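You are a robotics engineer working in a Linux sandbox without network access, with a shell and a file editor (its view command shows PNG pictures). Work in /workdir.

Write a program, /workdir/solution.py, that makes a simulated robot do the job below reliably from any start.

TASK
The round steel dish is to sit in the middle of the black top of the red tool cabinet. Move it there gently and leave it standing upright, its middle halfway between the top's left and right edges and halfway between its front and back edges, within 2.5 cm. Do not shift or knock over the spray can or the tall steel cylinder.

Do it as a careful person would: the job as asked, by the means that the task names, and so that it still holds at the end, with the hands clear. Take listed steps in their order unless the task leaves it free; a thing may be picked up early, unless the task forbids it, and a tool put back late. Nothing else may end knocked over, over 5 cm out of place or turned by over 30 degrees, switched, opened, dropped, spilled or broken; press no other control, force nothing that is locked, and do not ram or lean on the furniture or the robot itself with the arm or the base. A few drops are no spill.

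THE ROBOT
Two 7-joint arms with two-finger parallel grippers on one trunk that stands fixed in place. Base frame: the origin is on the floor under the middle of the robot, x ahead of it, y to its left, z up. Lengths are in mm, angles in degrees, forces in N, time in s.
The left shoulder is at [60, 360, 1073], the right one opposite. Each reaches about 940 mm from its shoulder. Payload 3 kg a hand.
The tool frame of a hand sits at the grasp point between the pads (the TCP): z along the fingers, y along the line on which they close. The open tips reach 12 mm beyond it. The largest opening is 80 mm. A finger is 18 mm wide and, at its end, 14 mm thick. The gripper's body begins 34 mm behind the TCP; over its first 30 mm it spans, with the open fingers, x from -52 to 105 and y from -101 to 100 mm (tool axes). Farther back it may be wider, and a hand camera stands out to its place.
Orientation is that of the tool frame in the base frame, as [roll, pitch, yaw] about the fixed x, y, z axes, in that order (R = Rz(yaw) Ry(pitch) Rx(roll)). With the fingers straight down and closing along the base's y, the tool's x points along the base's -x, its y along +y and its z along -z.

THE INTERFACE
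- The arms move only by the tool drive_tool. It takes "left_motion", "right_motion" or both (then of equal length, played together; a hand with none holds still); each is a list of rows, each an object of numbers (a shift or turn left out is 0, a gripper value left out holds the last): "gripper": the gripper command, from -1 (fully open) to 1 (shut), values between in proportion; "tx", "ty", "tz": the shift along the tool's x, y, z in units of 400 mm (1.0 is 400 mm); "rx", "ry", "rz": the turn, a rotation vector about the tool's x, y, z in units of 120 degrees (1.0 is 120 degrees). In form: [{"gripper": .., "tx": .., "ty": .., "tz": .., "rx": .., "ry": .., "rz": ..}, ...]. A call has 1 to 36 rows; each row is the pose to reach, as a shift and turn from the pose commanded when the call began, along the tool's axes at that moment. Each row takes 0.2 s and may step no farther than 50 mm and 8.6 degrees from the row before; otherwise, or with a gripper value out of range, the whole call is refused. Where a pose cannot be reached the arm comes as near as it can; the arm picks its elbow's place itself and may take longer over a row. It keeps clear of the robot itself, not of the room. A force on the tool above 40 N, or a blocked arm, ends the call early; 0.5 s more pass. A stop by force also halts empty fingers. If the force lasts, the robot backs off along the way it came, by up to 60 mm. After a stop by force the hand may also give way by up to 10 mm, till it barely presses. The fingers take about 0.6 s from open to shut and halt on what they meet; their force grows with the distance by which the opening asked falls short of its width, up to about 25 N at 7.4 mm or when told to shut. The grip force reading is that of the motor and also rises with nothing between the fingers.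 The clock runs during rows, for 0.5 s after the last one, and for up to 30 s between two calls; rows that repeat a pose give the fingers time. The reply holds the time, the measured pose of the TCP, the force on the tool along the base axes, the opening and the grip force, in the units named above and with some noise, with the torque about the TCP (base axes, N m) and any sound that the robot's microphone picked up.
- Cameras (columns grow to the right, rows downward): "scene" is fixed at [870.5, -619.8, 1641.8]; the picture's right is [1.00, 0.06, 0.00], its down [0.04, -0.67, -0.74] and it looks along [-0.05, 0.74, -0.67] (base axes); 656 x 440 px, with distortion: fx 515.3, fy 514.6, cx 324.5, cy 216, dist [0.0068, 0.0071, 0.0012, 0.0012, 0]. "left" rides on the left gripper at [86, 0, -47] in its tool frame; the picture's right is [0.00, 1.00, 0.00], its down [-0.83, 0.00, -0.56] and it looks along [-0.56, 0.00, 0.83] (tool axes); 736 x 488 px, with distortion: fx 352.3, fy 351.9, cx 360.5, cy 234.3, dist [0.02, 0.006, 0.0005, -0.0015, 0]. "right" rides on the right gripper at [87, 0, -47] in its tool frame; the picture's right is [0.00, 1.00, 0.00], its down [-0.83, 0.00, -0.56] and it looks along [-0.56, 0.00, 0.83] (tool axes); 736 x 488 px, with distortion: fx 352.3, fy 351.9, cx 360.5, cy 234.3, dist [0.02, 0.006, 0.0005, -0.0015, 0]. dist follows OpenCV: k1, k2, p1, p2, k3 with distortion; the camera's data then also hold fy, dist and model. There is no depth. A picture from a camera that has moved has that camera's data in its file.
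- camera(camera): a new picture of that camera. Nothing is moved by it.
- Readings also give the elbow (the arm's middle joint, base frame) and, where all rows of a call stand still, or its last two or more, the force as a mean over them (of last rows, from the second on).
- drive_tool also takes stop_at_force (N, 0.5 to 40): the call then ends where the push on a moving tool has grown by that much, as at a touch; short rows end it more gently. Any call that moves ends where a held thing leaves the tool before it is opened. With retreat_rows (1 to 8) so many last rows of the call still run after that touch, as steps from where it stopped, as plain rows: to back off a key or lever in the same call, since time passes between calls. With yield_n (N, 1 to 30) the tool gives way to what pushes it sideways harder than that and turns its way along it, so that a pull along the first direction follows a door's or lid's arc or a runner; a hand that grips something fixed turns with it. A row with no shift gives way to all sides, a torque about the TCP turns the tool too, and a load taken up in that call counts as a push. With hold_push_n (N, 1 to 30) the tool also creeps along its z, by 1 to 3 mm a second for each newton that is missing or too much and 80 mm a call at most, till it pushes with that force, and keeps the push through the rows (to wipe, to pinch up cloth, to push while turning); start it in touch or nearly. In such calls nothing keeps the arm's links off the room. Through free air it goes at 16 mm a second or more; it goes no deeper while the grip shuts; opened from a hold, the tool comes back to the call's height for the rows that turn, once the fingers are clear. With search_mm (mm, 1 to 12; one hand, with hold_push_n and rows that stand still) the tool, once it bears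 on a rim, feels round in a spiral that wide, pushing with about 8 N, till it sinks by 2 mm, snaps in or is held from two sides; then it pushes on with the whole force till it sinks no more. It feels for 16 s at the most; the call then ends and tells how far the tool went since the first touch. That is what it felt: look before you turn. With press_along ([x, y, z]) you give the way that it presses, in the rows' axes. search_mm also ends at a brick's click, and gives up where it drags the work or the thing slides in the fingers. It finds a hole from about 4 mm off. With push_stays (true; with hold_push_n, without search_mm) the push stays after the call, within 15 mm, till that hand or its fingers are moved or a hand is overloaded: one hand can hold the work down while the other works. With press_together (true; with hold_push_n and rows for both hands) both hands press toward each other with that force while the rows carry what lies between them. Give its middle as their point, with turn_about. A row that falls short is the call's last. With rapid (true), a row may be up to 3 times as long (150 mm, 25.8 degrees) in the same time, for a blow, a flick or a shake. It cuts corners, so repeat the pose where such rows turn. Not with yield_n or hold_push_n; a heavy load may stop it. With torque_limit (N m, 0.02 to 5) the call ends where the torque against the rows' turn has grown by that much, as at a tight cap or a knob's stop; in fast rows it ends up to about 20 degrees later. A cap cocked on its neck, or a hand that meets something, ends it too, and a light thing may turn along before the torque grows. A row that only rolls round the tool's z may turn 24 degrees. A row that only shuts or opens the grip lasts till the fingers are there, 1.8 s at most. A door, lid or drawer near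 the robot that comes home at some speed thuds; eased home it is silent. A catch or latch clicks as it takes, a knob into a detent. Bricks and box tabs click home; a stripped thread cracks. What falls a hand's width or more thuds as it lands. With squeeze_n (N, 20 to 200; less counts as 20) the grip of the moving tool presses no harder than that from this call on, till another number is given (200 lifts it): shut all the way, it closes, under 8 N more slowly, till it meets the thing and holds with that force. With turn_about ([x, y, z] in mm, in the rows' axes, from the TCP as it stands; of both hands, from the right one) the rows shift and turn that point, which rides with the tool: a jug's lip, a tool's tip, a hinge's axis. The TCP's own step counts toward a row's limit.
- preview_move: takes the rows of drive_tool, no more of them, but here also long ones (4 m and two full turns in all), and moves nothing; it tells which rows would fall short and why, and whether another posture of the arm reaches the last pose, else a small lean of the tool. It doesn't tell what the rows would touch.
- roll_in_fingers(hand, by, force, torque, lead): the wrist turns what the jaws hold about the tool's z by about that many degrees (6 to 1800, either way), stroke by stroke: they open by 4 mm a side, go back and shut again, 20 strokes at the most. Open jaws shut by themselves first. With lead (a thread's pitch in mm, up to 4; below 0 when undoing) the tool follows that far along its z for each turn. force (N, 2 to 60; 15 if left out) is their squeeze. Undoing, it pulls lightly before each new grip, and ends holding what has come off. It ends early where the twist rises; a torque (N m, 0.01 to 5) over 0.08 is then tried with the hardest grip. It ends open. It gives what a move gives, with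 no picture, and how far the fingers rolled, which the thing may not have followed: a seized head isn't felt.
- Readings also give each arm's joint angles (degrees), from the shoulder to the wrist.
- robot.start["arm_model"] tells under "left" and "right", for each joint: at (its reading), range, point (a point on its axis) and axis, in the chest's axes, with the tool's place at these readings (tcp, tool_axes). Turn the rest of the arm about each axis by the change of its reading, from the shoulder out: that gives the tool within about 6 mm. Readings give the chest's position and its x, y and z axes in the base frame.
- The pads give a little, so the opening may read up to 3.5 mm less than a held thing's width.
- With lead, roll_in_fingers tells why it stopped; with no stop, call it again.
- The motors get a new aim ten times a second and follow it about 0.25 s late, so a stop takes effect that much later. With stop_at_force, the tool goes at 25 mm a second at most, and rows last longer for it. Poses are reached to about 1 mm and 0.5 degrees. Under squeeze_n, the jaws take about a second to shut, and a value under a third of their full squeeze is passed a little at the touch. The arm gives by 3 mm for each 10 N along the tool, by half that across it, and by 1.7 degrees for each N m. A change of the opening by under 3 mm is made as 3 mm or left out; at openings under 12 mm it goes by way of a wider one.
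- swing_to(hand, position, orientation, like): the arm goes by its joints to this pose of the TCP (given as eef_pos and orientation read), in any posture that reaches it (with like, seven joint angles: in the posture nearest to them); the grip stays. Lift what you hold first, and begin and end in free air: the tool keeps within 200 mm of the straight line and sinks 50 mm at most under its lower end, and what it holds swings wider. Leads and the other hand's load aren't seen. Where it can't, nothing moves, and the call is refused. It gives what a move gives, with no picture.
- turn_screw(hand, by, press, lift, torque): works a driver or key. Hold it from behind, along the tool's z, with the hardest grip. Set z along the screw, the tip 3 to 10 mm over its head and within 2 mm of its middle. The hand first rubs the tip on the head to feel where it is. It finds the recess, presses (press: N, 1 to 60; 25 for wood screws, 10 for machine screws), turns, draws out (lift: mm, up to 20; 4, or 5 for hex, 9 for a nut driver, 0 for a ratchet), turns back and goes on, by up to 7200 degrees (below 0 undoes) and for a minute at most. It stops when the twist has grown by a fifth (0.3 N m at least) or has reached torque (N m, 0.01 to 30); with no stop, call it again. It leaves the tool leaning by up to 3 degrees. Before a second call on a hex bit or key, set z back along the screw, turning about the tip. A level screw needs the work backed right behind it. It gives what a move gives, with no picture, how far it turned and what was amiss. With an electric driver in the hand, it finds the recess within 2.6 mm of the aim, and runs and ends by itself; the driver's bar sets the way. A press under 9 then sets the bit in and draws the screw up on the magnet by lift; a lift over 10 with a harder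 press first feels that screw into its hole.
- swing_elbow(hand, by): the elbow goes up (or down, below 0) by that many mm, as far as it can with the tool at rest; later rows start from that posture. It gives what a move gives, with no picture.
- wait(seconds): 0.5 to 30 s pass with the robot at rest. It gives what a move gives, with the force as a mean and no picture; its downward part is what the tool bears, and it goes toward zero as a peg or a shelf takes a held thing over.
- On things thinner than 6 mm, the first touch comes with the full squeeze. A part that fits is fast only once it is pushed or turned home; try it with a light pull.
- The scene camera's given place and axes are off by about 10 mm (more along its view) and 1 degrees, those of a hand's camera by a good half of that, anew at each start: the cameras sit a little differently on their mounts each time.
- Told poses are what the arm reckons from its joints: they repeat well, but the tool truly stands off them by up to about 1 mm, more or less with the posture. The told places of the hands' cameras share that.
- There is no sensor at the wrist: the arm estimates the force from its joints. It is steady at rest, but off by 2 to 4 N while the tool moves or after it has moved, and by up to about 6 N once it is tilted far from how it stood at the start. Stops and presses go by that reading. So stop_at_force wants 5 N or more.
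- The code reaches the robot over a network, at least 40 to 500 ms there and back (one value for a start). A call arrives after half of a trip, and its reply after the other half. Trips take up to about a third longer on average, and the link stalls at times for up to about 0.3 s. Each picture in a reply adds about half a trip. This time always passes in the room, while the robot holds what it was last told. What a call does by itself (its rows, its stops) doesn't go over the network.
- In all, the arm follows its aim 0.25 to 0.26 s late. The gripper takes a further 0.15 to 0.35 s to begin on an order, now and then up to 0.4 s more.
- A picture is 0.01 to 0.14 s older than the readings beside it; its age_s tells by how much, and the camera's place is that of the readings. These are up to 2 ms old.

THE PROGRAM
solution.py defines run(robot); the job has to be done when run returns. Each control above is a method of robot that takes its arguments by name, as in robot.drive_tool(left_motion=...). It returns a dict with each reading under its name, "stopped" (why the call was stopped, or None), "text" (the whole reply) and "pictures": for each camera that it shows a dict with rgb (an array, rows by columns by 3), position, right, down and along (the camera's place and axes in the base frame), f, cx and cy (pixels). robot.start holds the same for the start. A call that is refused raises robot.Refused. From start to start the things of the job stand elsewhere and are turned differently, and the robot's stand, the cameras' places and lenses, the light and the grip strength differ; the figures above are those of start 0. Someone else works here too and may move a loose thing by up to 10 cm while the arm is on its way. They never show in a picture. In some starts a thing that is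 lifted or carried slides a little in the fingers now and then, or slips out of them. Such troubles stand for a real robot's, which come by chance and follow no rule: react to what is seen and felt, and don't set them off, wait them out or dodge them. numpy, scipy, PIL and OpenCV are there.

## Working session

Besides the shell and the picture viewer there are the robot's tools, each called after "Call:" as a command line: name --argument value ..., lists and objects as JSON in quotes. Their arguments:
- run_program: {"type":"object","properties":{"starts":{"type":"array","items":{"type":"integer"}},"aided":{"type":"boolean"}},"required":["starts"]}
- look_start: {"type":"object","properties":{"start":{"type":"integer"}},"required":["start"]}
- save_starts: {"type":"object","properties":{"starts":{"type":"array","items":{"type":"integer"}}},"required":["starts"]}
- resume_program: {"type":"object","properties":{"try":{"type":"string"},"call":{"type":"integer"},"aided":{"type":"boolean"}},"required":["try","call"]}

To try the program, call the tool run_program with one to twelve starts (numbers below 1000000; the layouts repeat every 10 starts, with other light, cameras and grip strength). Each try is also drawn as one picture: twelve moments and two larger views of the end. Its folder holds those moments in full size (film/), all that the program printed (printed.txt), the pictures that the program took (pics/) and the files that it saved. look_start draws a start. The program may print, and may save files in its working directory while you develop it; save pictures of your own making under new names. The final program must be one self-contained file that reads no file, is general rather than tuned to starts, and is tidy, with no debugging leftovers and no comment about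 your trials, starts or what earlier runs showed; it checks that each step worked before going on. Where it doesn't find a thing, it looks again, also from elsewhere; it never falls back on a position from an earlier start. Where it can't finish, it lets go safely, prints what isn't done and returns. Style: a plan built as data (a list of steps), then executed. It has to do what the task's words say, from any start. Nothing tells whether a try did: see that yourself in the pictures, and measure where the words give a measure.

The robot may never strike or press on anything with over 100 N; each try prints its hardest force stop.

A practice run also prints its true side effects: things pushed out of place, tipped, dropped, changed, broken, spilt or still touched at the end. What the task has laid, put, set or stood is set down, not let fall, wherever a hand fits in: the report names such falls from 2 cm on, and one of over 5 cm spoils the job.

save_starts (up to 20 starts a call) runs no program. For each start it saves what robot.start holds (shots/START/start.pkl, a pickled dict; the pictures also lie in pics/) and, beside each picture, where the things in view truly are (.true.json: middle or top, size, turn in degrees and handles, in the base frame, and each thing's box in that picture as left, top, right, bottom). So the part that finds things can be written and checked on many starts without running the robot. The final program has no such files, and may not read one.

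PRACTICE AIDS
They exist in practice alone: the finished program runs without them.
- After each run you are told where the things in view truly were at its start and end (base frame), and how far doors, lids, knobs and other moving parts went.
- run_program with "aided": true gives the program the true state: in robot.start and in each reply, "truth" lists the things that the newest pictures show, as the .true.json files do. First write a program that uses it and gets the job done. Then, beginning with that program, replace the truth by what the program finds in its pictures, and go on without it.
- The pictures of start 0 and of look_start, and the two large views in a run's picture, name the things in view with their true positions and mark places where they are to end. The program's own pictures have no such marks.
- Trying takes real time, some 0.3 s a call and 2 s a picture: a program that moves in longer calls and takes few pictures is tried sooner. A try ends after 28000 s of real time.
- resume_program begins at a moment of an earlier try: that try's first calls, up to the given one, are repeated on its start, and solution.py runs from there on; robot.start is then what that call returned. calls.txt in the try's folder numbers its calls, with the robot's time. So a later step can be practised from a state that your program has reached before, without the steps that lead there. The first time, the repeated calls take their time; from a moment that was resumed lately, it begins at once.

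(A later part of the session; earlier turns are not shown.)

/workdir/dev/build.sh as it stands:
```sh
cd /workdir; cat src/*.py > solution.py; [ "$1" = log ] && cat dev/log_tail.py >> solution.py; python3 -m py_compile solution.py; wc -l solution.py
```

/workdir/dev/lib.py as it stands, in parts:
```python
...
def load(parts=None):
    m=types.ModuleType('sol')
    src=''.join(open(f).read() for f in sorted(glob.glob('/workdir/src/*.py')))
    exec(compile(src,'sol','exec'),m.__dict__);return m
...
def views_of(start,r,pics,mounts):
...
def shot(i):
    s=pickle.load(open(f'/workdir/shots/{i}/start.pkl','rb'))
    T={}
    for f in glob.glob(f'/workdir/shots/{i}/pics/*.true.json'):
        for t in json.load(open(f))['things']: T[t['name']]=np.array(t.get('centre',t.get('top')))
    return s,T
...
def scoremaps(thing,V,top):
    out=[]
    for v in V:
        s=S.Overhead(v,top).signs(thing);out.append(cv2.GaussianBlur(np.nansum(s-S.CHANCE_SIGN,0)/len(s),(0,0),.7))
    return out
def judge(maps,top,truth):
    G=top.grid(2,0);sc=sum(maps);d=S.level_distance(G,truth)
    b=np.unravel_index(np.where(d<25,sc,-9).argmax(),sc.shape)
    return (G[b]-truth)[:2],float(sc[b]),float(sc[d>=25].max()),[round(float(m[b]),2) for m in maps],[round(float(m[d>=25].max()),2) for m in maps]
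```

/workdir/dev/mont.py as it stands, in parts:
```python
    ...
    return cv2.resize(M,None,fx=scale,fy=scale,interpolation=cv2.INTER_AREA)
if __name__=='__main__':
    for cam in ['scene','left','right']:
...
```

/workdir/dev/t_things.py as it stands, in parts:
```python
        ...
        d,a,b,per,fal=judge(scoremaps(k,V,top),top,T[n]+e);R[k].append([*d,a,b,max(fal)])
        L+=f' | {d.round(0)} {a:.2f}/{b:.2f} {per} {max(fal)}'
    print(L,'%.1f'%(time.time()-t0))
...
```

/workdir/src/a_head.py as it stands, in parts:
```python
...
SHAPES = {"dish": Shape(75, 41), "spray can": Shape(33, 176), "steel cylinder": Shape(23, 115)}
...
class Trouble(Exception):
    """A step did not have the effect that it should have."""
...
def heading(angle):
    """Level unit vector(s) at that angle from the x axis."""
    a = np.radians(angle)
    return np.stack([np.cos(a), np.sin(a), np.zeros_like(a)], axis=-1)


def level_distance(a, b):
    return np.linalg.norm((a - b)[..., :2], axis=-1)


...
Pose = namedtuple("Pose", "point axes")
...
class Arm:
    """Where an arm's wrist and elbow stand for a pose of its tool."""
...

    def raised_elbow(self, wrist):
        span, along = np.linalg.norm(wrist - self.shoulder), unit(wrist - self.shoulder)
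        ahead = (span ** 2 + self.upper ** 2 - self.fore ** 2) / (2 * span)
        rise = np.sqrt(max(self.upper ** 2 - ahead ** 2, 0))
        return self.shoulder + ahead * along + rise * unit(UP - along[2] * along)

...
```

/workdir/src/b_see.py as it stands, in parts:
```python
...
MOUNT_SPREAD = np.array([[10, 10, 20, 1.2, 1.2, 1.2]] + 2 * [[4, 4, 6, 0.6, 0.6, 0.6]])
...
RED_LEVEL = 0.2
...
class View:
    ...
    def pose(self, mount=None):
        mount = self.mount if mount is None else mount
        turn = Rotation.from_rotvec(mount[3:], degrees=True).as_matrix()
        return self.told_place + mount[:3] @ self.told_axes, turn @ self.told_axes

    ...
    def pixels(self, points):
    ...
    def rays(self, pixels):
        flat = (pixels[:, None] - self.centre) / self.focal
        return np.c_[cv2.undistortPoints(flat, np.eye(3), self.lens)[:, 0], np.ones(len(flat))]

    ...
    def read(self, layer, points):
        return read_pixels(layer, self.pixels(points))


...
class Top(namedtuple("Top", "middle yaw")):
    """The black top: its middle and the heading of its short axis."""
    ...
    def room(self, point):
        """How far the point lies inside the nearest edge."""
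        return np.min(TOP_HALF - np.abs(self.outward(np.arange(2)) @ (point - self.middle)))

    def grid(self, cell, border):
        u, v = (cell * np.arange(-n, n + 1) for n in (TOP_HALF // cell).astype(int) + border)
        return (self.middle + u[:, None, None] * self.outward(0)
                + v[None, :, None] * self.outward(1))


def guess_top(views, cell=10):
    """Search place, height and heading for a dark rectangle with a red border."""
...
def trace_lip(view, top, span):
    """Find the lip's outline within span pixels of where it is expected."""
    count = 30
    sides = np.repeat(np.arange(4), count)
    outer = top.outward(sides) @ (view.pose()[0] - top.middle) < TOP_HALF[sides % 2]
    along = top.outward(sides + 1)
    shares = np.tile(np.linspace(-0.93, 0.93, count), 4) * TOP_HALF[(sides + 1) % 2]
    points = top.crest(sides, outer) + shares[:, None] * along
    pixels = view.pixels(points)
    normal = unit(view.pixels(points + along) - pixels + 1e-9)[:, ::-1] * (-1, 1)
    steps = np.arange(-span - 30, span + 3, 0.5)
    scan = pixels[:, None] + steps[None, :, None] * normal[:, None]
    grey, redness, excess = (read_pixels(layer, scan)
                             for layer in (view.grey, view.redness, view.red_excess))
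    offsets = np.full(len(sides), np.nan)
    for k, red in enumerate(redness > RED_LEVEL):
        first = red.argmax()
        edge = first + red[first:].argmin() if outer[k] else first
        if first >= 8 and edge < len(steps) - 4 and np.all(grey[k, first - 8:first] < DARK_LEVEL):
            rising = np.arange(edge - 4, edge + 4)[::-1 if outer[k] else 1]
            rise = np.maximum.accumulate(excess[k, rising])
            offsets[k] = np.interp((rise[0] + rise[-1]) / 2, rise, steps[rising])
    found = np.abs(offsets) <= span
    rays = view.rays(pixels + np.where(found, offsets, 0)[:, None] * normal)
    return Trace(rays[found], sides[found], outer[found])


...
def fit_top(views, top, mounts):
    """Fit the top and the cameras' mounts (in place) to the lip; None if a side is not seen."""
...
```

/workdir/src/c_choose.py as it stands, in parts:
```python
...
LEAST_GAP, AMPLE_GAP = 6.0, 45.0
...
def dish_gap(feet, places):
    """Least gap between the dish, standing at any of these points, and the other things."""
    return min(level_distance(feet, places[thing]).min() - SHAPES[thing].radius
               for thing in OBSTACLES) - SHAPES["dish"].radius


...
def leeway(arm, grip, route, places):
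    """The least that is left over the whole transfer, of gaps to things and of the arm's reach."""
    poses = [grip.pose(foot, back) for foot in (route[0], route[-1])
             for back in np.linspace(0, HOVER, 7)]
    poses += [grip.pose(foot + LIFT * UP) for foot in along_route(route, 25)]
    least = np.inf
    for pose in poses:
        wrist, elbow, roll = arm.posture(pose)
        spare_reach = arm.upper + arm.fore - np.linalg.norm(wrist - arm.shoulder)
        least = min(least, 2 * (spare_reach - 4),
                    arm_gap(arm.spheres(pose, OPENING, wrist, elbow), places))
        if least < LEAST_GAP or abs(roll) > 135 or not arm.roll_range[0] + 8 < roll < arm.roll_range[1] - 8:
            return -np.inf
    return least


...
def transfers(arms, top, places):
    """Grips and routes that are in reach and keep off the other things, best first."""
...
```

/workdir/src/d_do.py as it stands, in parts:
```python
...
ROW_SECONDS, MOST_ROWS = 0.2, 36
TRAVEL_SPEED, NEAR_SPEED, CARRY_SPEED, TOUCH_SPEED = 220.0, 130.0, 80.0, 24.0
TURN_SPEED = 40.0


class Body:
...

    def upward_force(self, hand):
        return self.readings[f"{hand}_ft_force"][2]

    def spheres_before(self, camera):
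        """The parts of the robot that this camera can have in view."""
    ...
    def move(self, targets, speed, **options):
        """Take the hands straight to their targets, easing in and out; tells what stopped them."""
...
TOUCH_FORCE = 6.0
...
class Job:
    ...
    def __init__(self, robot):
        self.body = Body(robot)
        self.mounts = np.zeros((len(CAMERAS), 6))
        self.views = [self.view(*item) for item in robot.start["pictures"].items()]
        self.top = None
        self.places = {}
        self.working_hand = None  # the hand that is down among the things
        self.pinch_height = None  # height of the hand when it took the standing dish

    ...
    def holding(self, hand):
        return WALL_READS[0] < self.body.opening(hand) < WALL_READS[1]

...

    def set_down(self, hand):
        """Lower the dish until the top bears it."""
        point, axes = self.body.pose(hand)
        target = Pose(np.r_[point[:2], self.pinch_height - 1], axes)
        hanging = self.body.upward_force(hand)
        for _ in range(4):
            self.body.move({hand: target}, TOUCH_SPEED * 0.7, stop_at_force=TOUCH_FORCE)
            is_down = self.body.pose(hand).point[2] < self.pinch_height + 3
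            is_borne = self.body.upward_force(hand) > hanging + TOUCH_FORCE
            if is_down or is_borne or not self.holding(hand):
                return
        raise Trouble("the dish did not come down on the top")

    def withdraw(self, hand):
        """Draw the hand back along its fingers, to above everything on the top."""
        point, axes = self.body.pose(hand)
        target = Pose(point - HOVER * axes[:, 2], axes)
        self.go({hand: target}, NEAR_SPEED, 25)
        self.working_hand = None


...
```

```bash
cd /workdir && cat > dev/t_run.py <<'EOF'
from dev.lib import *
import sys
def replay(d,verbose=True):
    s=pickle.load(open(d+'/start.pkl','rb'));m=np.zeros((3,6))
    V=views_of(s,s,s['pictures'],m);top=None;out=[]
    for f in sorted(glob.glob(d+'/look*.pkl')):
        r,pics,truth=pickle.load(open(f,'rb'))
        T={t['name']:np.array(t.get('centre',t.get('top'))) for t in (truth or [])}
        v=views_of(s,r,pics,m)
        if len(v)==3:
            V=V[:6]+V[6:][-9:]+v
            top=S.fit_top(V,top or S.guess_top(V),m)
        if verbose:print(f[-10:],top.middle.round(1),round(top.yaw,2),'mounts',m.round(1).tolist())
        for k,n in NAMES.items():
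            if n not in T: continue
            maps=scoremaps(k,v,top)
            dd,a,b,per,fal=judge(maps,top,T[n])
            each=[judge([mm],top,T[n])[0].round(0).tolist() for mm in maps]
            if verbose:print('   ',k,dd.round(1),f'{a:.2f}/{b:.2f}',list(pics),per,each,fal)
            out.append((f,k,dd,a,b))
    return out
if __name__=='__main__':
    for d in sys.argv[1:]: replay(d)
EOF
python3 -m dev.t_run runs/005_start4 runs/005_start9
```

```text
look00.pkl [800.2  99.1 960.7] 0.1 mounts [[0.8, -36.1, -12.7, 1.8, -0.6, 0.7], [4.9, -1.1, -1.7, 0.0, -0.2, -0.4], [2.7, 2.2, -2.6, 0.1, -0.0, 0.3]]
    dish [ 1.3 -2.2] 0.79/-0.41 ['scene', 'left', 'right'] [-0.1, 0.47, 0.42] [[3.0, -10.0], [1.0, -4.0], [1.0, 2.0]] [-0.04, 0.0, -0.08]
    spray can [ 0.6 -0.7] 1.42/0.68 ['scene', 'left', 'right'] [0.33, 0.51, 0.57] [[5.0, -15.0], [-1.0, 1.0], [-1.0, -1.0]] [0.39, 0.29, 0.3]
    steel cylinder [0.8 0.9] 0.95/0.22 ['scene', 'left', 'right'] [-0.15, 0.55, 0.55] [[3.0, -9.0], [-1.0, -1.0], [3.0, 3.0]] [0.42, 0.34, 0.22]
look01.pkl [800.3  99.6 957.6] 0.02 mounts [[-3.5, -40.8, -13.9, 2.1, -0.8, 0.4], [5.1, -2.1, 0.3, -0.0, -0.2, -0.4], [3.0, -0.0, 0.1, 0.2, -0.0, 0.3]]
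    dish [1.3 0.5] 0.59/-0.23 ['scene', 'left', 'right'] [-0.21, 0.33, 0.46] [[3.0, -11.0], [3.0, -3.0], [1.0, 3.0]] [-0.04, -0.02, 0.01]
    spray can [  8.3 -10.4] 0.76/0.56 ['scene', 'left', 'right'] [0.46, 0.3, 0.0] [[4.0, -18.0], [-4.0, 4.0], [-24.0, -6.0]] [0.42, 0.29, 0.03]
    steel cylinder [ 3.2 -6.4] 0.56/0.19 ['scene', 'left', 'right'] [0.47, 0.23, -0.14] [[3.0, -10.0], [1.0, -0.0], [3.0, 8.0]] [0.41, 0.28, 0.18]
look02.pkl [800.6  99.1 957.6] -0.09 mounts [[-1.8, -42.7, -13.9, 2.2, -0.7, 0.2], [5.5, -1.5, 0.5, -0.0, -0.2, -0.5], [3.0, -0.3, 0.0, 0.2, 0.0, 0.2]]
    dish [ 3.5 -5.7] 0.57/-0.08 ['scene', 'left', 'right'] [0.2, 0.42, -0.04] [[3.0, -12.0], [4.0, -4.0], [2.0, 4.0]] [-0.03, 0.0, 0.05]
    spray can [  8.3 -11.1] 0.76/0.58 ['scene', 'left', 'right'] [0.45, 0.31, 0.0] [[4.0, -19.0], [-4.0, 3.0], [-24.0, -7.0]] [0.44, 0.29, 0.0]
    steel cylinder [ 1.9 -6.8] 0.76/0.18 ['scene', 'left', 'right'] [0.44, 0.31, 0.0] [[4.0, -11.0], [2.0, -3.0], [-20.0, 1.0]] [0.41, 0.27, 0.11]
look03.pkl [800.6  99.1 957.6] -0.09 mounts [[-1.8, -42.7, -13.9, 2.2, -0.7, 0.2], [5.5, -1.5, 0.5, -0.0, -0.2, -0.5], [3.0, -0.3, 0.0, 0.2, 0.0, 0.2]]
    dish [ 3.5 -5.7] 0.54/0.06 ['scene', 'left'] [0.25, 0.29] [[3.0, -10.0], [4.0, -2.0]] [0.07, 0.01]
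    spray can [  8.3 -11.1] 0.77/0.58 ['scene', 'left'] [0.45, 0.31] [[4.0, -19.0], [-4.0, 3.0]] [0.44, 0.29]
    steel cylinder [ 1.9 -6.8] 0.75/0.22 ['scene', 'left'] [0.45, 0.3] [[2.0, -11.0], [2.0, -1.0]] [0.42, 0.27]
look04.pkl [800.4  99.4 958. ] -0.11 mounts [[-6.6, -42.5, -14.8, 2.2, -1.0, 0.3], [5.5, -1.3, 0.0, -0.0, -0.2, -0.5], [3.5, -0.4, -0.6, 0.2, 0.1, 0.2]]
    dish [ 1.4 -0.6] 0.86/-0.39 ['scene', 'left', 'right'] [-0.11, 0.51, 0.46] [[5.0, -13.0], [3.0, -3.0], [1.0, 1.0]] [-0.03, -0.01, -0.04]
    spray can [-2.   1.1] 1.36/0.67 ['scene', 'left', 'right'] [0.29, 0.53, 0.55] [[4.0, -17.0], [-4.0, 3.0], [-2.0, -1.0]] [0.43, 0.3, 0.31]
    steel cylinder [1.8 1.5] 0.90/0.06 ['scene', 'left', 'right'] [-0.16, 0.52, 0.55] [[4.0, -11.0], [2.0, -0.0], [2.0, 4.0]] [0.43, 0.33, 0.23]
look00.pkl [799.3 145.9 956.6] -0.31 mounts [[0.2, 10.3, -0.2, 0.3, 0.9, -0.7], [0.2, -3.2, -8.4, 0.1, 0.4, 0.1], [-1.4, -3.8, -5.1, -0.3, 0.6, 0.5]]
    dish [-0.8 -4.1] 1.49/-0.45 ['scene', 'left', 'right'] [0.55, 0.43, 0.5] [[-3.0, -4.0], [-1.0, -6.0], [1.0, -4.0]] [-0.08, 0.03, -0.05]
    spray can [-3.6 -5. ] 1.73/0.78 ['scene', 'left', 'right'] [0.59, 0.56, 0.58] [[-4.0, -7.0], [-6.0, -3.0], [-4.0, -7.0]] [0.34, 0.31, 0.32]
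    steel cylinder [0.5 1. ] 1.09/-0.05 ['scene', 'left', 'right'] [0.55, 0.04, 0.5] [[0.0, -1.0], [0.0, -3.0], [2.0, 5.0]] [0.21, 0.27, 0.17]
look01.pkl [800.5 149.5 959.9] -0.02 mounts [[2.1, 5.7, -0.8, 0.3, 1.0, -0.5], [1.1, 0.3, -11.7, -0.0, 0.2, 0.4], [-0.6, -0.8, -4.1, -0.1, 0.4, 0.8]]
    dish [ 1.5 -0.5] 1.30/-0.19 ['scene', 'left', 'right'] [0.55, 0.38, 0.37] [[-1.0, -1.0], [1.0, -5.0], [3.0, 1.0]] [0.01, 0.08, -0.06]
    spray can [-1.5 -2.6] 1.19/0.61 ['scene', 'left', 'right'] [0.6, 0.0, 0.59] [[-2.0, -3.0], [-16.0, 19.0], [-2.0, -3.0]] [0.32, 0.01, 0.33]
    steel cylinder [2.6 9.5] 0.47/0.22 ['scene', 'left', 'right'] [0.0, 0.0, 0.47] [[-23.0, -8.0], [-23.0, -8.0], [3.0, 10.0]] [0.21, 0.25, 0.25]
look02.pkl [800.4 149.6 960.5] 0.02 mounts [[2.3, 5.2, -1.2, 0.3, 1.0, -0.4], [1.1, 0.4, -12.2, 0.0, 0.2, 0.4], [-0.9, -0.5, -4.4, -0.1, 0.4, 0.8]]
    dish [ 1.5 -0.4] 0.99/-0.09 ['scene', 'left', 'right'] [0.42, 0.2, 0.37] [[2.0, -0.0], [6.0, -4.0], [4.0, 2.0]] [0.03, 0.04, 0.11]
    spray can [-1.5 -2.3] 1.19/0.63 ['scene', 'left', 'right'] [0.6, 0.0, 0.59] [[-2.0, -2.0], [-24.0, -8.0], [0.0, -0.0]] [0.32, 0.0, 0.33]
    steel cylinder [0.4 1.6] 0.64/0.15 ['scene', 'left', 'right'] [0.59, 0.0, 0.06] [[0.0, 2.0], [-24.0, -6.0], [0.0, 8.0]] [0.22, 0.15, 0.23]
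look03.pkl [800.4 149.6 960.5] 0.02 mounts [[2.3, 5.2, -1.2, 0.3, 1.0, -0.4], [1.1, 0.4, -12.2, 0.0, 0.2, 0.4], [-0.9, -0.5, -4.4, -0.1, 0.4, 0.8]]
    dish [ 1.5 -0.4] 0.65/0.03 ['scene', 'right'] [0.38, 0.27] [[2.0, -0.0], [4.0, -0.0]] [0.02, 0.12]
    spray can [-1.5 -2.3] 1.19/0.63 ['scene', 'right'] [0.6, 0.59] [[-2.0, -2.0], [0.0, -0.0]] [0.32, 0.33]
    steel cylinder [0.4 1.6] 0.59/0.11 ['scene', 'right'] [0.59, 0.0] [[0.0, 2.0], [-24.0, -6.0]] [0.22, 0.2]
look04.pkl [800.8 149.3 960.7] 0.01 mounts [[2.8, 5.4, -1.4, 0.3, 1.0, -0.5], [0.3, -0.1, -11.3, 0.1, 0.0, 0.4], [-1.1, -0.2, -4.5, -0.1, 0.4, 0.8]]
    dish [ 0.8 -0.7] 1.50/-0.43 ['scene', 'left', 'right'] [0.55, 0.51, 0.43] [[1.0, 1.0], [1.0, -1.0], [3.0, 1.0]] [-0.07, -0.02, -0.1]
    spray can [-1.2 -0.7] 1.61/0.73 ['scene', 'left', 'right'] [0.59, 0.44, 0.58] [[-1.0, -3.0], [-3.0, 1.0], [-1.0, -3.0]] [0.32, 0.25, 0.31]
    steel cylinder [0.7 1.3] 1.57/0.01 ['scene', 'left', 'right'] [0.59, 0.51, 0.48] [[1.0, 1.0], [1.0, -1.0], [1.0, 5.0]] [0.22, 0.19, 0.23]
```

```bash
cd /workdir && cat > dev/t_draw.py <<'EOF'
from dev.lib import *
import sys
from dev.mont import mont
d=sys.argv[1];n=int(sys.argv[2])
s=pickle.load(open(d+'/start.pkl','rb'));m=np.zeros((3,6))
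V=views_of(s,s,s['pictures'],m);top=None
for f in sorted(glob.glob(d+'/look*.pkl'))[:n+1]:
    r,pics,truth=pickle.load(open(f,'rb'))
    v=views_of(s,r,pics,m)
    if len(v)==3:
        V=V[:6]+V[6:][-9:]+v
        top=S.fit_top(V,top or S.guess_top(V),m)
view=v[0];im=pics['scene']['rgb'][:,:,::-1].copy();K=5
print(pics['scene']['position'],pics['scene']['along'])
px=view.pixels(top.grid(20,3).reshape(-1,3));lo=np.maximum(px.min(0).astype(int)-[5,45],0);hi=px.max(0).astype(int)+10
im=cv2.resize(im,None,fx=K,fy=K,interpolation=cv2.INTER_CUBIC)
tr=S.trace_lip(view,top,4)
place,axes=view.pose()
P=view.pixels(place+500*tr.rays@axes)
for p,sd in zip(P,tr.sides): cv2.circle(im,tuple(((p+.5)*K-.5).round().astype(int)),3,[(0,255,0),(255,255,0),(0,255,255),(255,0,255)][sd],-1)
print(np.bincount(tr.sides),[tr.outer[tr.sides==k][:1] for k in range(4)])
cv2.imwrite('dev/draw.png',im[lo[1]*K:hi[1]*K,lo[0]*K:hi[0]*K])
EOF
python3 -m dev.t_draw runs/005_start4 0
```

```text
[ 829.2  619.3 1869.7] [-0.1397 -0.5075 -0.8503]
[24 19 15 25] [array([ True]), array([False]), array([ True]), array([ True])]
```

View /workdir/dev/draw.png

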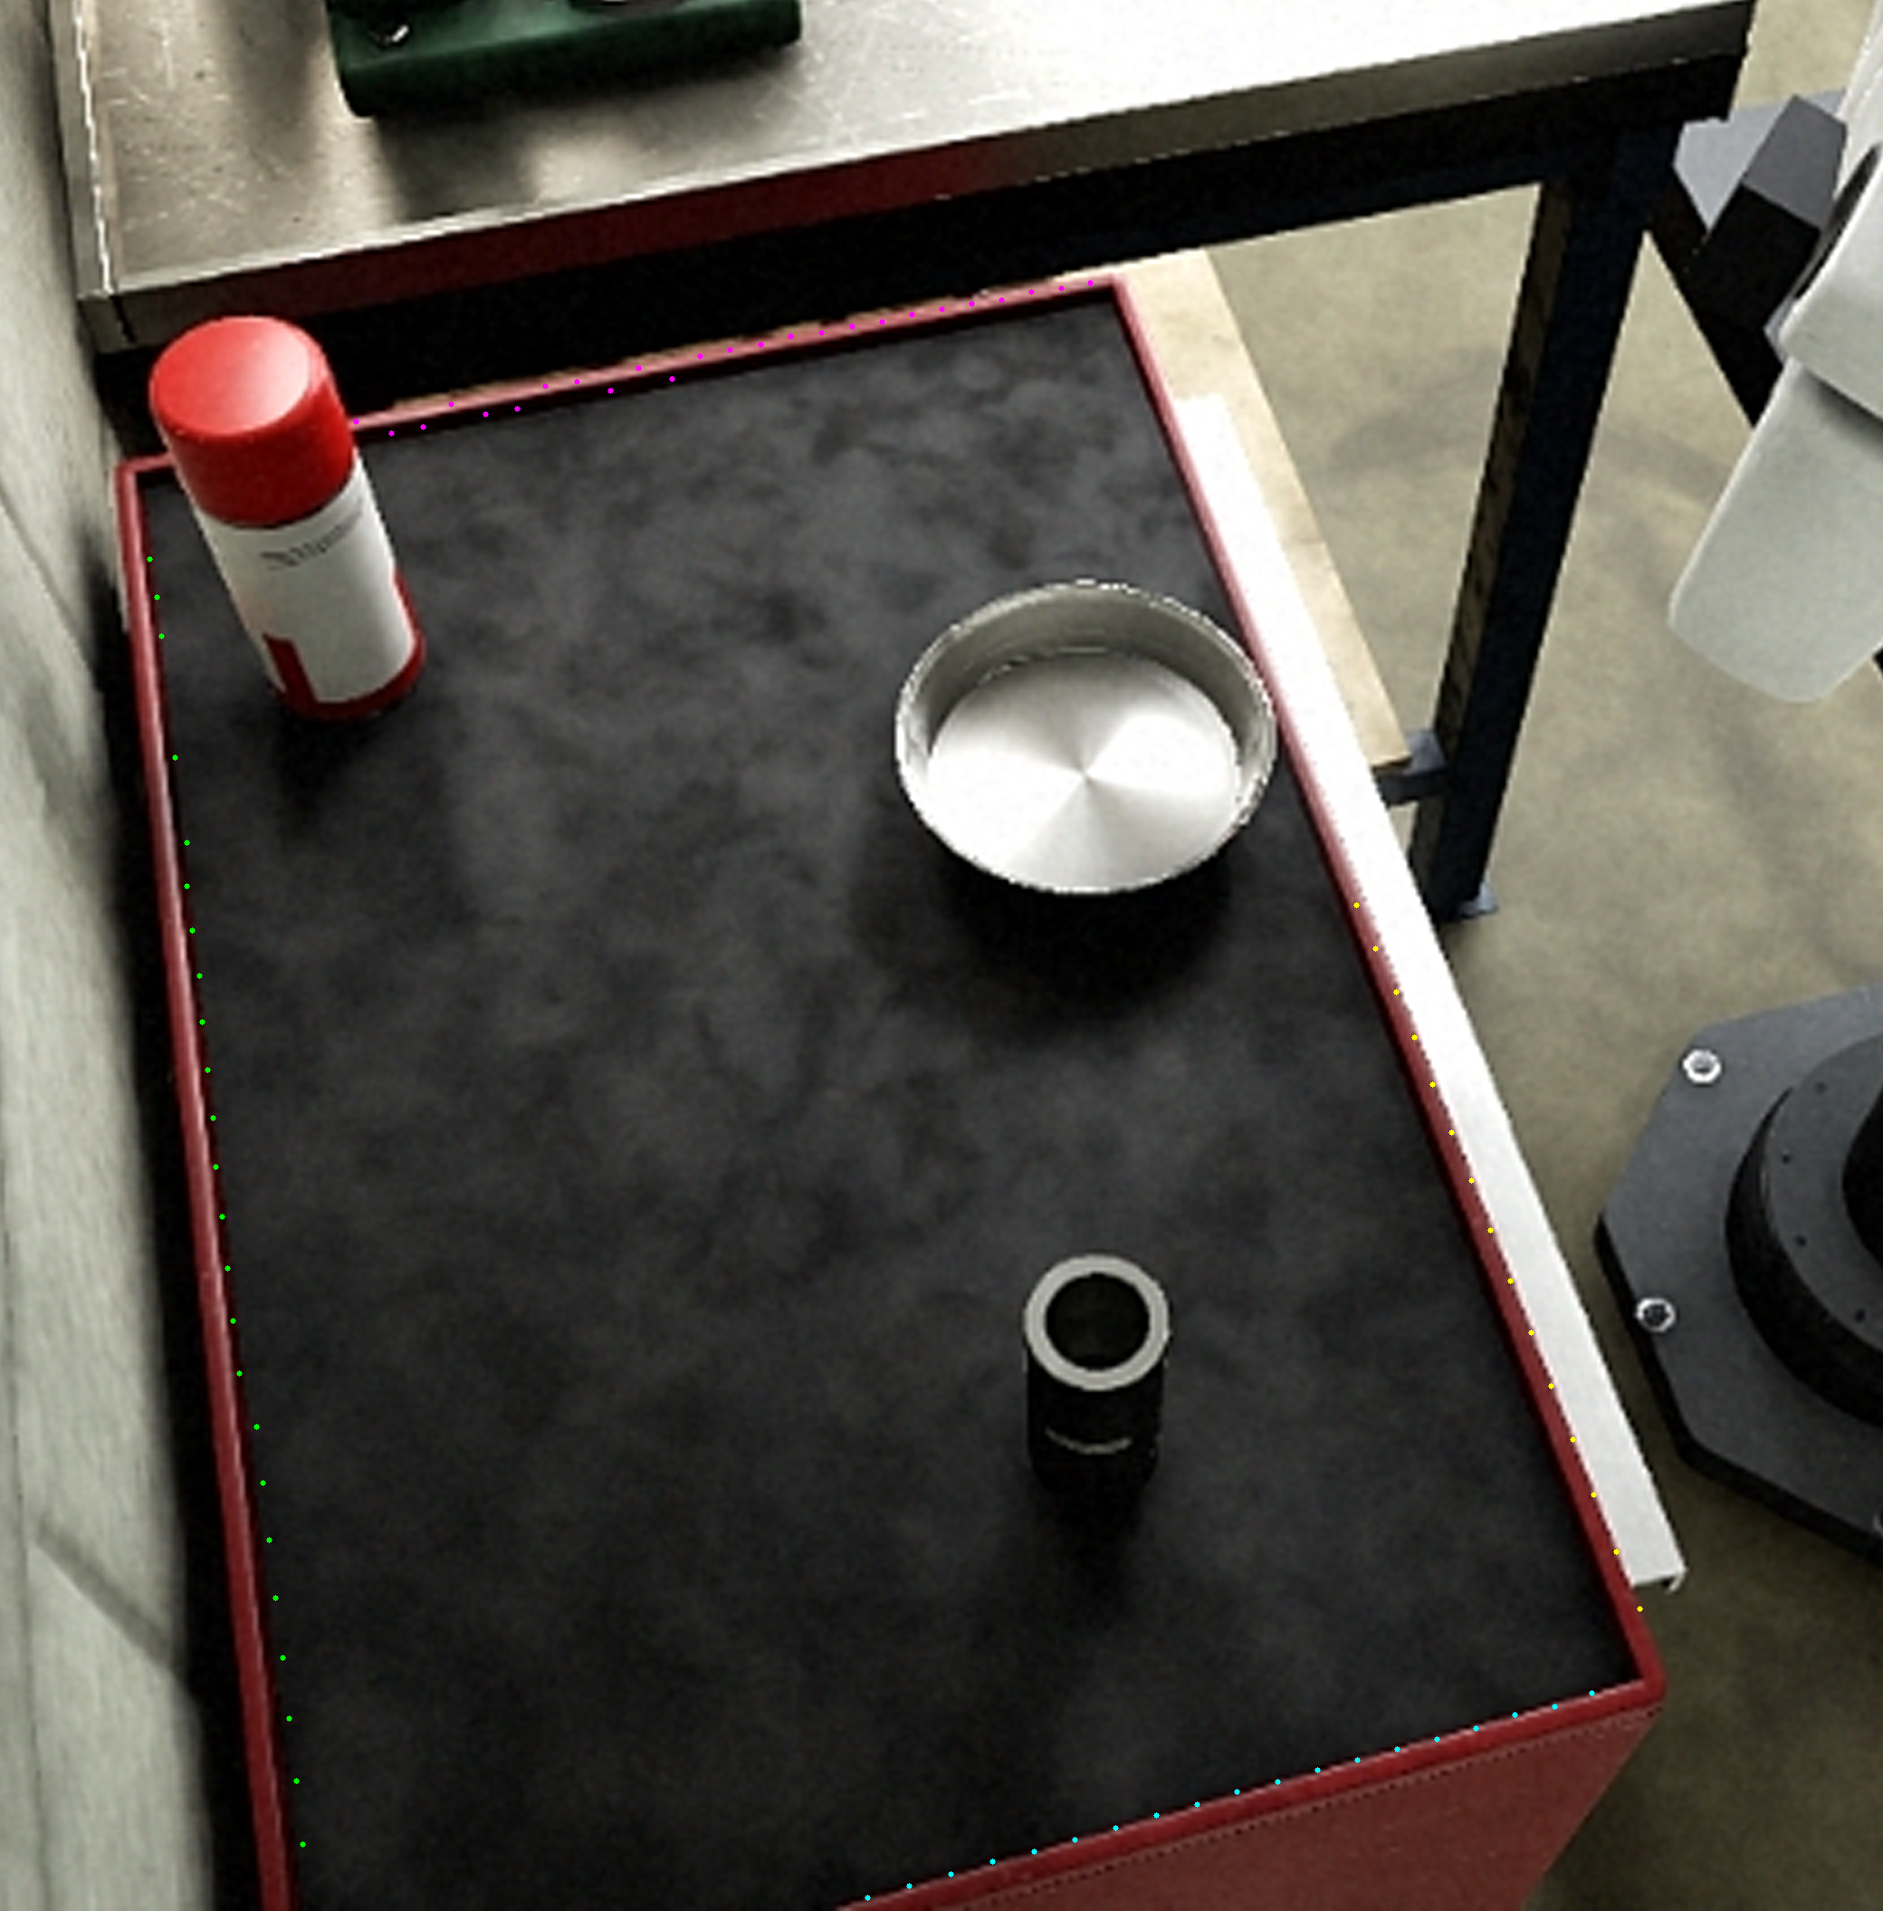

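```bash
cd /workdir && cat > dev/t_percam.py <<'EOF'
from dev.lib import *
from multiprocessing import Pool
def one(i):
    s,T=shot(i);m=np.zeros((3,6))
    V=views_of(s,s,s['pictures'],m)
    top=S.fit_top(V,S.guess_top(V),m)
    if top is None: return i,None
    e=top.middle-T['tool cabinet top']
    v=[x for x in V if x.camera=='scene']
    out=[]
    for k,n in NAMES.items():
        d,a,b,per,fal=judge(scoremaps(k,v,top),top,T[n]+e)
        out.append(np.linalg.norm(d) if a>.25 else np.nan)
    return i,(e,m[0],out)
if __name__=='__main__':
    cv2.setNumThreads(1)
    R=[one(i) for i in range(60)]
    for i,r in R:
        if r is None: print(i,'NO TOP')
        elif np.nanmax(r[2]+[0])>6 or np.abs(r[1]/S.MOUNT_SPREAD[0]).max()>2.3: print(i,r[0].round(1),r[1].round(1),np.round(r[2],1))
    A=np.array([r[2] for i,r in R if r]);E=np.array([r[0] for i,r in R if r])
    print('scene thing err mean',np.nanmean(A,0).round(2),'max',np.nanmax(A,0).round(1),'top',E.mean(0).round(1),E.std(0).round(1))
EOF
nproc; time python3 -m dev.t_percam
python3 - <<'EOF'
import re
p='/workdir/src/b_see.py';s=open(p).read()
s=s.replace("""    for k, red in enumerate(redness > RED_LEVEL):
""","""    runs = cv2.morphologyEx(np.uint8(redness > RED_LEVEL), cv2.MORPH_CLOSE, np.ones((1, 9)))
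    for k, red in enumerate(runs):
""")
open(p,'w').write(s)
EOF
time python3 -m dev.t_percam;  python3 -m dev.t_run runs/005_start4 | head -12
```

```text
2
2 [-0.5  0.  -2.7] [-5.4 -3.9 -9.1  0.2 -0.6 -0.4] [8.1 3.3 1. ]
4 [ 3.  -2.4 -4.4] [  0.1 -29.3  -6.2   1.5  -0.4   0.7] [10.5 13.4  6.1]
6 [-1.5  0.7 -2.6] [ 0.8  1.8  2.5 -0.6  0.4 -0.5] [4.1 1.3 6. ]
10 [-4.1  9.1 -3.6] [-13.2  -6.6  -0.3  -0.2   0.2  -0.7] [4.1 1.9 7.3]
16 [-1.5  0.9 -4. ] [ 0.7  1.1 11.2 -1.6  0.2  0.6] [2.9 4.1 6.1]
17 [ 0.3  0.3 -3.9] [ 4.2  7.  10.5  0.5 -0.5 -0.3] [6.6 2.9 1.4]
32 [ 1.4 -2.4  3.3] [  2.1   5.6 -21.9  -1.3  -0.3   0.1] [3.7 3.6 6.3]
35 [ 2.2 -0.1 -8.4] [ 2.5 19.9  4.4 -0.5 -0.4 -0.4] [4.2 3.3 6.3]
36 [-3.4 -5.   3.7] [ 0.8 -6.5  6.3 -0.2 -0.1 -0.6] [5.5 4.6 7.6]
42 [ 2.5  0.5 -6.8] [ 3.  11.2  6.3 -0.2 -0.3  0.7] [3.7 3.6 8.2]
44 [ 3.4  1.5 -4.9] [-2.9 10.   3.3  0.2 -0.6 -0.5] [4.2 6.4 2.9]
48 [-5.4 -0.5 -2.4] [ -1.1   6.5 -10.2   0.5  -2.   -0.2] [6.1 4.7 2.3]
49 [-1.7 -6.   0.7] [-7.8  0.8  4.6 -0.3 -1.7  0. ] [2.5 2.4 6.6]
54 [-2.  -5.3 -0.5] [-4.1  8.8 -7.6  0.5  0.9 -0.1] [3.8 2.9 6.3]
scene thing err mean [2.73 3.14 3.56] max [10.5 13.4  8.2] top [-0.  -0.5 -2.1] [2.8 3.  4. ]
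4 [ 1.8 -4.9 -0.4] [ 0.3 -2.3  5.5 -0.1 -0.9  0.2] [5.9 6.9 2.4]
6 [-1.5  0.7 -2.7] [ 0.7  1.8  2.5 -0.6  0.4 -0.5] [4.1 1.3 6. ]
10 [-4.   8.9 -3.3] [-13.   -6.8  -0.6  -0.2   0.2  -0.7] [4.1 2.  7.3]
16 [-1.5  0.9 -4. ] [ 0.7  1.1 11.2 -1.6  0.2  0.6] [2.9 4.1 6.1]
32 [ 1.4 -2.4  3.3] [  2.1   5.6 -21.9  -1.3  -0.3   0.1] [3.7 3.6 6.3]
35 [ 2.2 -0.1 -8.4] [ 2.5 19.9  4.4 -0.5 -0.4 -0.4] [4.2 3.3 6.3]
36 [-3.5 -5.   3.7] [ 0.7 -6.4  6.3 -0.2 -0.1 -0.6] [5.5 4.6 7.6]
42 [ 2.5  0.5 -6.8] [ 3.  11.2  6.3 -0.2 -0.3  0.7] [3.7 3.6 8.2]
49 [-1.7 -6.   0.7] [-7.8  0.8  4.6 -0.3 -1.7  0. ] [2.5 2.4 6.6]
54 [-2.  -5.3 -0.5] [-4.2  8.9 -7.5  0.5  0.9 -0.1] [3.8 3.  6.3]
scene thing err mean [2.51 3.02 3.47] max [5.9 6.9 8.2] top [-0.  -0.6 -1.9] [2.8 3.  4. ]
look00.pkl [799.9  98.5 962.8] 0.09 mounts [[0.7, -1.0, 1.7, -0.1, -1.0, 0.3], [5.2, -0.6, -2.9, 0.1, -0.2, -0.4], [1.9, 2.5, -4.1, 0.2, -0.0, 0.3]]
    dish [ 1.  -2.7] 1.17/-0.42 ['scene', 'left', 'right'] [0.22, 0.49, 0.46] [[-3.0, -7.0], [1.0, -3.0], [1.0, -1.0]] [-0.04, 0.0, -0.08]
    spray can [-1.8  0.8] 1.55/0.64 ['scene', 'left', 'right'] [0.46, 0.55, 0.55] [[-6.0, -5.0], [-2.0, 3.0], [-2.0, -1.0]] [0.35, 0.3, 0.3]
    steel cylinder [-1.5 -1.6] 1.55/0.11 ['scene', 'left', 'right'] [0.58, 0.58, 0.39] [[-1.0, -4.0], [-1.0, -2.0], [1.0, 2.0]] [0.41, 0.34, 0.22]
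look01.pkl [800.3  99.3 958.3] 0.0 mounts [[-0.0, 2.6, 5.2, -0.1, -1.0, 0.3], [5.1, -1.8, -0.0, -0.0, -0.2, -0.4], [2.9, 0.2, -0.5, 0.2, -0.0, 0.2]]
    dish [1.3 0.3] 0.95/-0.21 ['scene', 'left', 'right'] [0.15, 0.34, 0.46] [[-3.0, -6.0], [3.0, -4.0], [1.0, 2.0]] [-0.04, -0.02, 0.0]
    spray can [-1.7  1.3] 0.91/0.48 ['scene', 'left', 'right'] [0.47, 0.45, 0.0] [[-4.0, -5.0], [-4.0, 3.0], [-24.0, -7.0]] [0.34, 0.29, 0.03]
    steel cylinder [1.3 1.3] 1.12/0.17 ['scene', 'left', 'right'] [0.41, 0.51, 0.2] [[-1.0, -3.0], [1.0, -1.0], [3.0, 7.0]] [0.41, 0.28, 0.18]
look02.pkl [800.5  99.  958.1] -0.07 mounts [[-2.7, 3.8, 5.7, -0.2, -1.1, 0.3], [5.4, -1.5, 0.3, -0.0, -0.2, -0.5], [2.9, -0.0, -0.4, 0.2, 0.0, 0.2]]
    dish [ 1.4 -1.9] 0.73/-0.06 ['scene', 'left', 'right'] [0.25, 0.41, 0.07] [[-3.0, -6.0], [3.0, -4.0], [1.0, 4.0]] [-0.04, 0.0, 0.05]
    spray can [-1.8  0.8] 0.94/0.48 ['scene', 'left', 'right'] [0.48, 0.46, 0.0] [[-4.0, -5.0], [-4.0, 3.0], [-24.0, -7.0]] [0.35, 0.29, 0.0]
    steel cylinder [ 1.8 -1. ] 1.12/0.19 ['scene', 'left', 'right'] [0.55, 0.57, 0.0] [[-0.0, -3.0], [2.0, -1.0], [-18.0, -17.0]] [0.4, 0.27, 0.12]
real	1m58.887s
user	1m50.083s
sys	0m8.852s

real	1m48.374s
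user	1m40.465s
sys	0m7.864s
```

```bash
cd /workdir && python3 - <<'EOF'
p='/workdir/src/d_do.py';s=open(p).read()
old=s[s.index("    def set_down(self, hand):"):s.index("    def withdraw(self, hand):")]
new='''    def set_down(self, hand):
        """Lower the dish to the height it stood at, or till the top stops it twice at one height."""
        point, axes = self.body.pose(hand)
        target = Pose(np.r_[point[:2], self.pinch_height - 2], axes)
        last_stop = np.inf
        for _ in range(5):
            stopped = self.body.move({hand: target}, LANDING_SPEED, stop_at_force=TOUCH_FORCE)
            height = self.body.pose(hand).point[2]
            is_borne = stopped and last_stop - height < 2
            if height < self.pinch_height + 3 or is_borne or not self.holding(hand):
                return
            last_stop = height
        raise Trouble("the dish did not come down on the top")

'''
s=s.replace(old,new)
s=s.replace('''    def upward_force(self, hand):
        return self.readings[f"{hand}_ft_force"][2]

''','')
s=s.replace('''TRAVEL_SPEED, NEAR_SPEED, CARRY_SPEED, TOUCH_SPEED = 220.0, 130.0, 80.0, 24.0
TURN_SPEED = 40.0
''','''TRAVEL_SPEED, NEAR_SPEED, CARRY_SPEED = 220.0, 130.0, 80.0  # mm/s
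TOUCH_SPEED, LANDING_SPEED = 24.0, 17.0  # mm/s
TURN_SPEED = 40.0  # degrees/s
''')
open(p,'w').write(s)
p='/workdir/src/c_choose.py';s=open(p).read()
s=s.replace('''        if least < LEAST_GAP or abs(roll) > 135 or not arm.roll_range[0] + 8 < roll < arm.roll_range[1] - 8:
''','''        if least < LEAST_GAP or not arm.rolls_easily(roll):
''')
open(p,'w').write(s)
p='/workdir/src/a_head.py';s=open(p).read()
s=s.replace('''    def raised_elbow(self, wrist):''','''    def rolls_easily(self, roll):
        low, high = self.roll_range
        return max(low + 8, -135) < roll < min(high - 8, 135)

    def raised_elbow(self, wrist):''')
open(p,'w').write(s)
EOF
cat dev/t_plan.py
cat > dev/t_lay.py <<'EOF'
from dev.lib import *
for i in range(10):
    s,T=shot(i);t=T['tool cabinet top']
    print(i,t,[(T[n]-t)[:2].round().tolist() for n in NAMES.values()],'dist',[round(float(S.level_distance(T[n],t))) for n in NAMES.values()],s['chest position'],s['left_eef_pos'],s['right_eef_pos'])
EOF
python3 -m dev.t_lay
```

```text
from dev.lib import *
import time
for i in range(10):
    s,T=shot(i);arms={h:S.Arm(s,h) for h in S.HANDS}
    top=S.Top(T['tool cabinet top'],0.);P={k:np.r_[T[n][:2],960] for k,n in NAMES.items()}
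    t0=time.time();g,r=next(S.transfers(arms,top,P))
    print(i,g,len(r),round(S.leeway(arms[g.hand],g,r,P)),round(arms[g.hand].posture(g.pose(r[0]))[2]),round(time.time()-t0,2))
print(vars(arms['left']),vars(arms['right']))
for L in S.LOOKOUTS+[S.PARKED]:
  for h in S.HANDS:
    p=S.watching(L[h],top.middle);w,e,r=arms[h].posture(p);print(h,p.axes[:,2].round(2),w.round(),np.linalg.norm(w-arms[h].shoulder).round(),r.round())
0 [850. 100. 960.] [[-24.0, -140.0], [159.0, -67.0], [-70.0, 199.0]] dist [142, 173, 211] [-0.1, 0.1, 1072.9] [549.0, 251.9, 1258.8] [654.2, -184.7, 1196.5]
1 [800. 150. 960.] [[-43.0, -145.0], [115.0, -278.0], [-113.0, 163.0]] dist [151, 301, 198] [-0.0, -0.1, 1073.2] [489.0, 306.6, 1227.1] [468.7, -124.3, 1259.3]
2 [800. 150. 960.] [[-17.0, -164.0], [145.0, -68.0], [-10.0, 298.0]] dist [165, 160, 298] [-0.1, -0.0, 1073.1] [493.0, 304.2, 1198.0] [624.2, -258.8, 1278.8]
3 [800. 200. 960.] [[-142.0, -228.0], [182.0, -141.0], [77.0, 251.0]] dist [269, 230, 263] [-0.1, 0.0, 1073.0] [598.1, 333.0, 1202.1] [475.1, -100.3, 1201.5]
4 [800. 100. 960.] [[-137.0, -69.0], [146.0, -212.0], [-67.0, 202.0]] dist [153, 257, 213] [0.1, -0.1, 1073.0] [463.5, 281.4, 1267.6] [633.1, -169.2, 1236.2]
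5 [850. 150. 960.] [[-128.0, -142.0], [117.0, -178.0], [-176.0, 170.0]] dist [191, 213, 245] [0.1, 0.0, 1072.9] [540.3, 280.8, 1188.7] [609.0, -152.2, 1255.5]
6 [800. 150. 960.] [[-79.0, 27.0], [131.0, 55.0], [-144.0, 224.0]] dist [83, 142, 266] [-0.1, 0.1, 1072.9] [434.7, 281.3, 1215.7] [581.8, -160.8, 1220.2]
7 [850. 200. 960.] [[-81.0, -211.0], [79.0, -228.0], [18.0, 172.0]] dist [226, 241, 173] [0.0, 0.0, 1073.0] [473.0, 221.6, 1241.6] [626.5, -251.2, 1268.9]
8 [850. 200. 960.] [[-34.0, -160.0], [186.0, -36.0], [-119.0, 166.0]] dist [164, 189, 204] [-0.0, 0.0, 1073.0] [464.5, 276.0, 1241.5] [541.7, -144.9, 1207.7]
9 [800. 150. 960.] [[7.0, -196.0], [178.0, -158.0], [-196.0, 216.0]] dist [196, 238, 292] [-0.0, -0.0, 1072.9] [612.1, 279.2, 1213.2] [495.6, -144.0, 1199.7]
```

```bash
cd /workdir && cat > dev/t_mc.py <<'EOF'
from dev.lib import *
import time,collections
rng=np.random.default_rng(int(sys.argv[1]));N=int(sys.argv[2])
s,T=shot(0);arms={h:S.Arm(s,h) for h in S.HANDS}
L=[shot(i)[1] for i in range(10)]
C=collections.Counter();worst=0
def valid(P,top):
    return S.dish_gap(P['dish'],P)>5 and all(top.room(P[k])>S.SHAPES[k].radius-(10 if k=='dish' else 0) for k in P) and S.level_distance(P['spray can'],P['steel cylinder'])>60
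for n in range(N):
    while True:
        top=S.Top(np.array([rng.choice([800,850]),rng.choice([100,150,200]),960.]),0.)
        P={}
        for k,nm in NAMES.items():
            T=L[rng.integers(10)];P[k]=top.middle+np.r_[(T[nm]-T['tool cabinet top'])[:2]+rng.uniform(-20,20,2),0]
        if not valid(P,top): continue
        k=rng.choice(['dish','dish','spray can','steel cylinder']);P[k]=P[k]+rng.uniform(30,100)*S.heading(rng.uniform(0,360))
        if valid(P,top): break
    P0=dict(P);hist=[]
    for t in range(8):
        if S.level_distance(P['dish'],top.middle)<=S.CLOSE_ENOUGH+.1: res='ok%d'%t;break
        t0=time.time();x=next(S.transfers(arms,top,P),None);worst=max(worst,time.time()-t0)
        if x is None: res='noplan';break
        P['dish']=x[1][-1];hist.append((x[0].hand,len(x[1]),round(S.leeway(arms[x[0].hand],x[0],x[1],P))))
    else: res='loop'
    C[res]+=1
    if res!='ok1' and res!='ok0' or (hist and hist[0][2]<15): print(res,k,top.middle,[(p-top.middle)[:2].round().tolist() for p in P0.values()],hist,'midgap',round(S.dish_gap(top.middle,P)))
print(C,worst)
EOF
time python3 -m dev.t_mc 0 300
```

```text
ok1 steel cylinder [850. 200. 960.] [[-33.0, -146.0], [154.0, -219.0], [-158.0, 71.0]] [('left', 2, 6)] midgap 75
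ok2 spray can [850. 200. 960.] [[-75.0, -213.0], [21.0, -150.0], [-176.0, 160.0]] [('right', 3, 61), ('left', 2, 48)] midgap 44
loop spray can [800. 200. 960.] [[-116.0, -160.0], [74.0, -53.0], [-16.0, 307.0]] [('right', 2, 118), ('left', 2, 104), ('left', 2, 99), ('left', 2, 99), ('left', 2, 99), ('left', 2, 99), ('left', 2, 99), ('left', 2, 99)] midgap -17
Counter({'ok1': 298, 'ok2': 1, 'loop': 1}) 0.266110897064209
real	0m39.523s
user	0m39.654s
sys	0m0.056s
```

```bash
cd /workdir && bash dev/build.sh log
```

```text
758 solution.py
```

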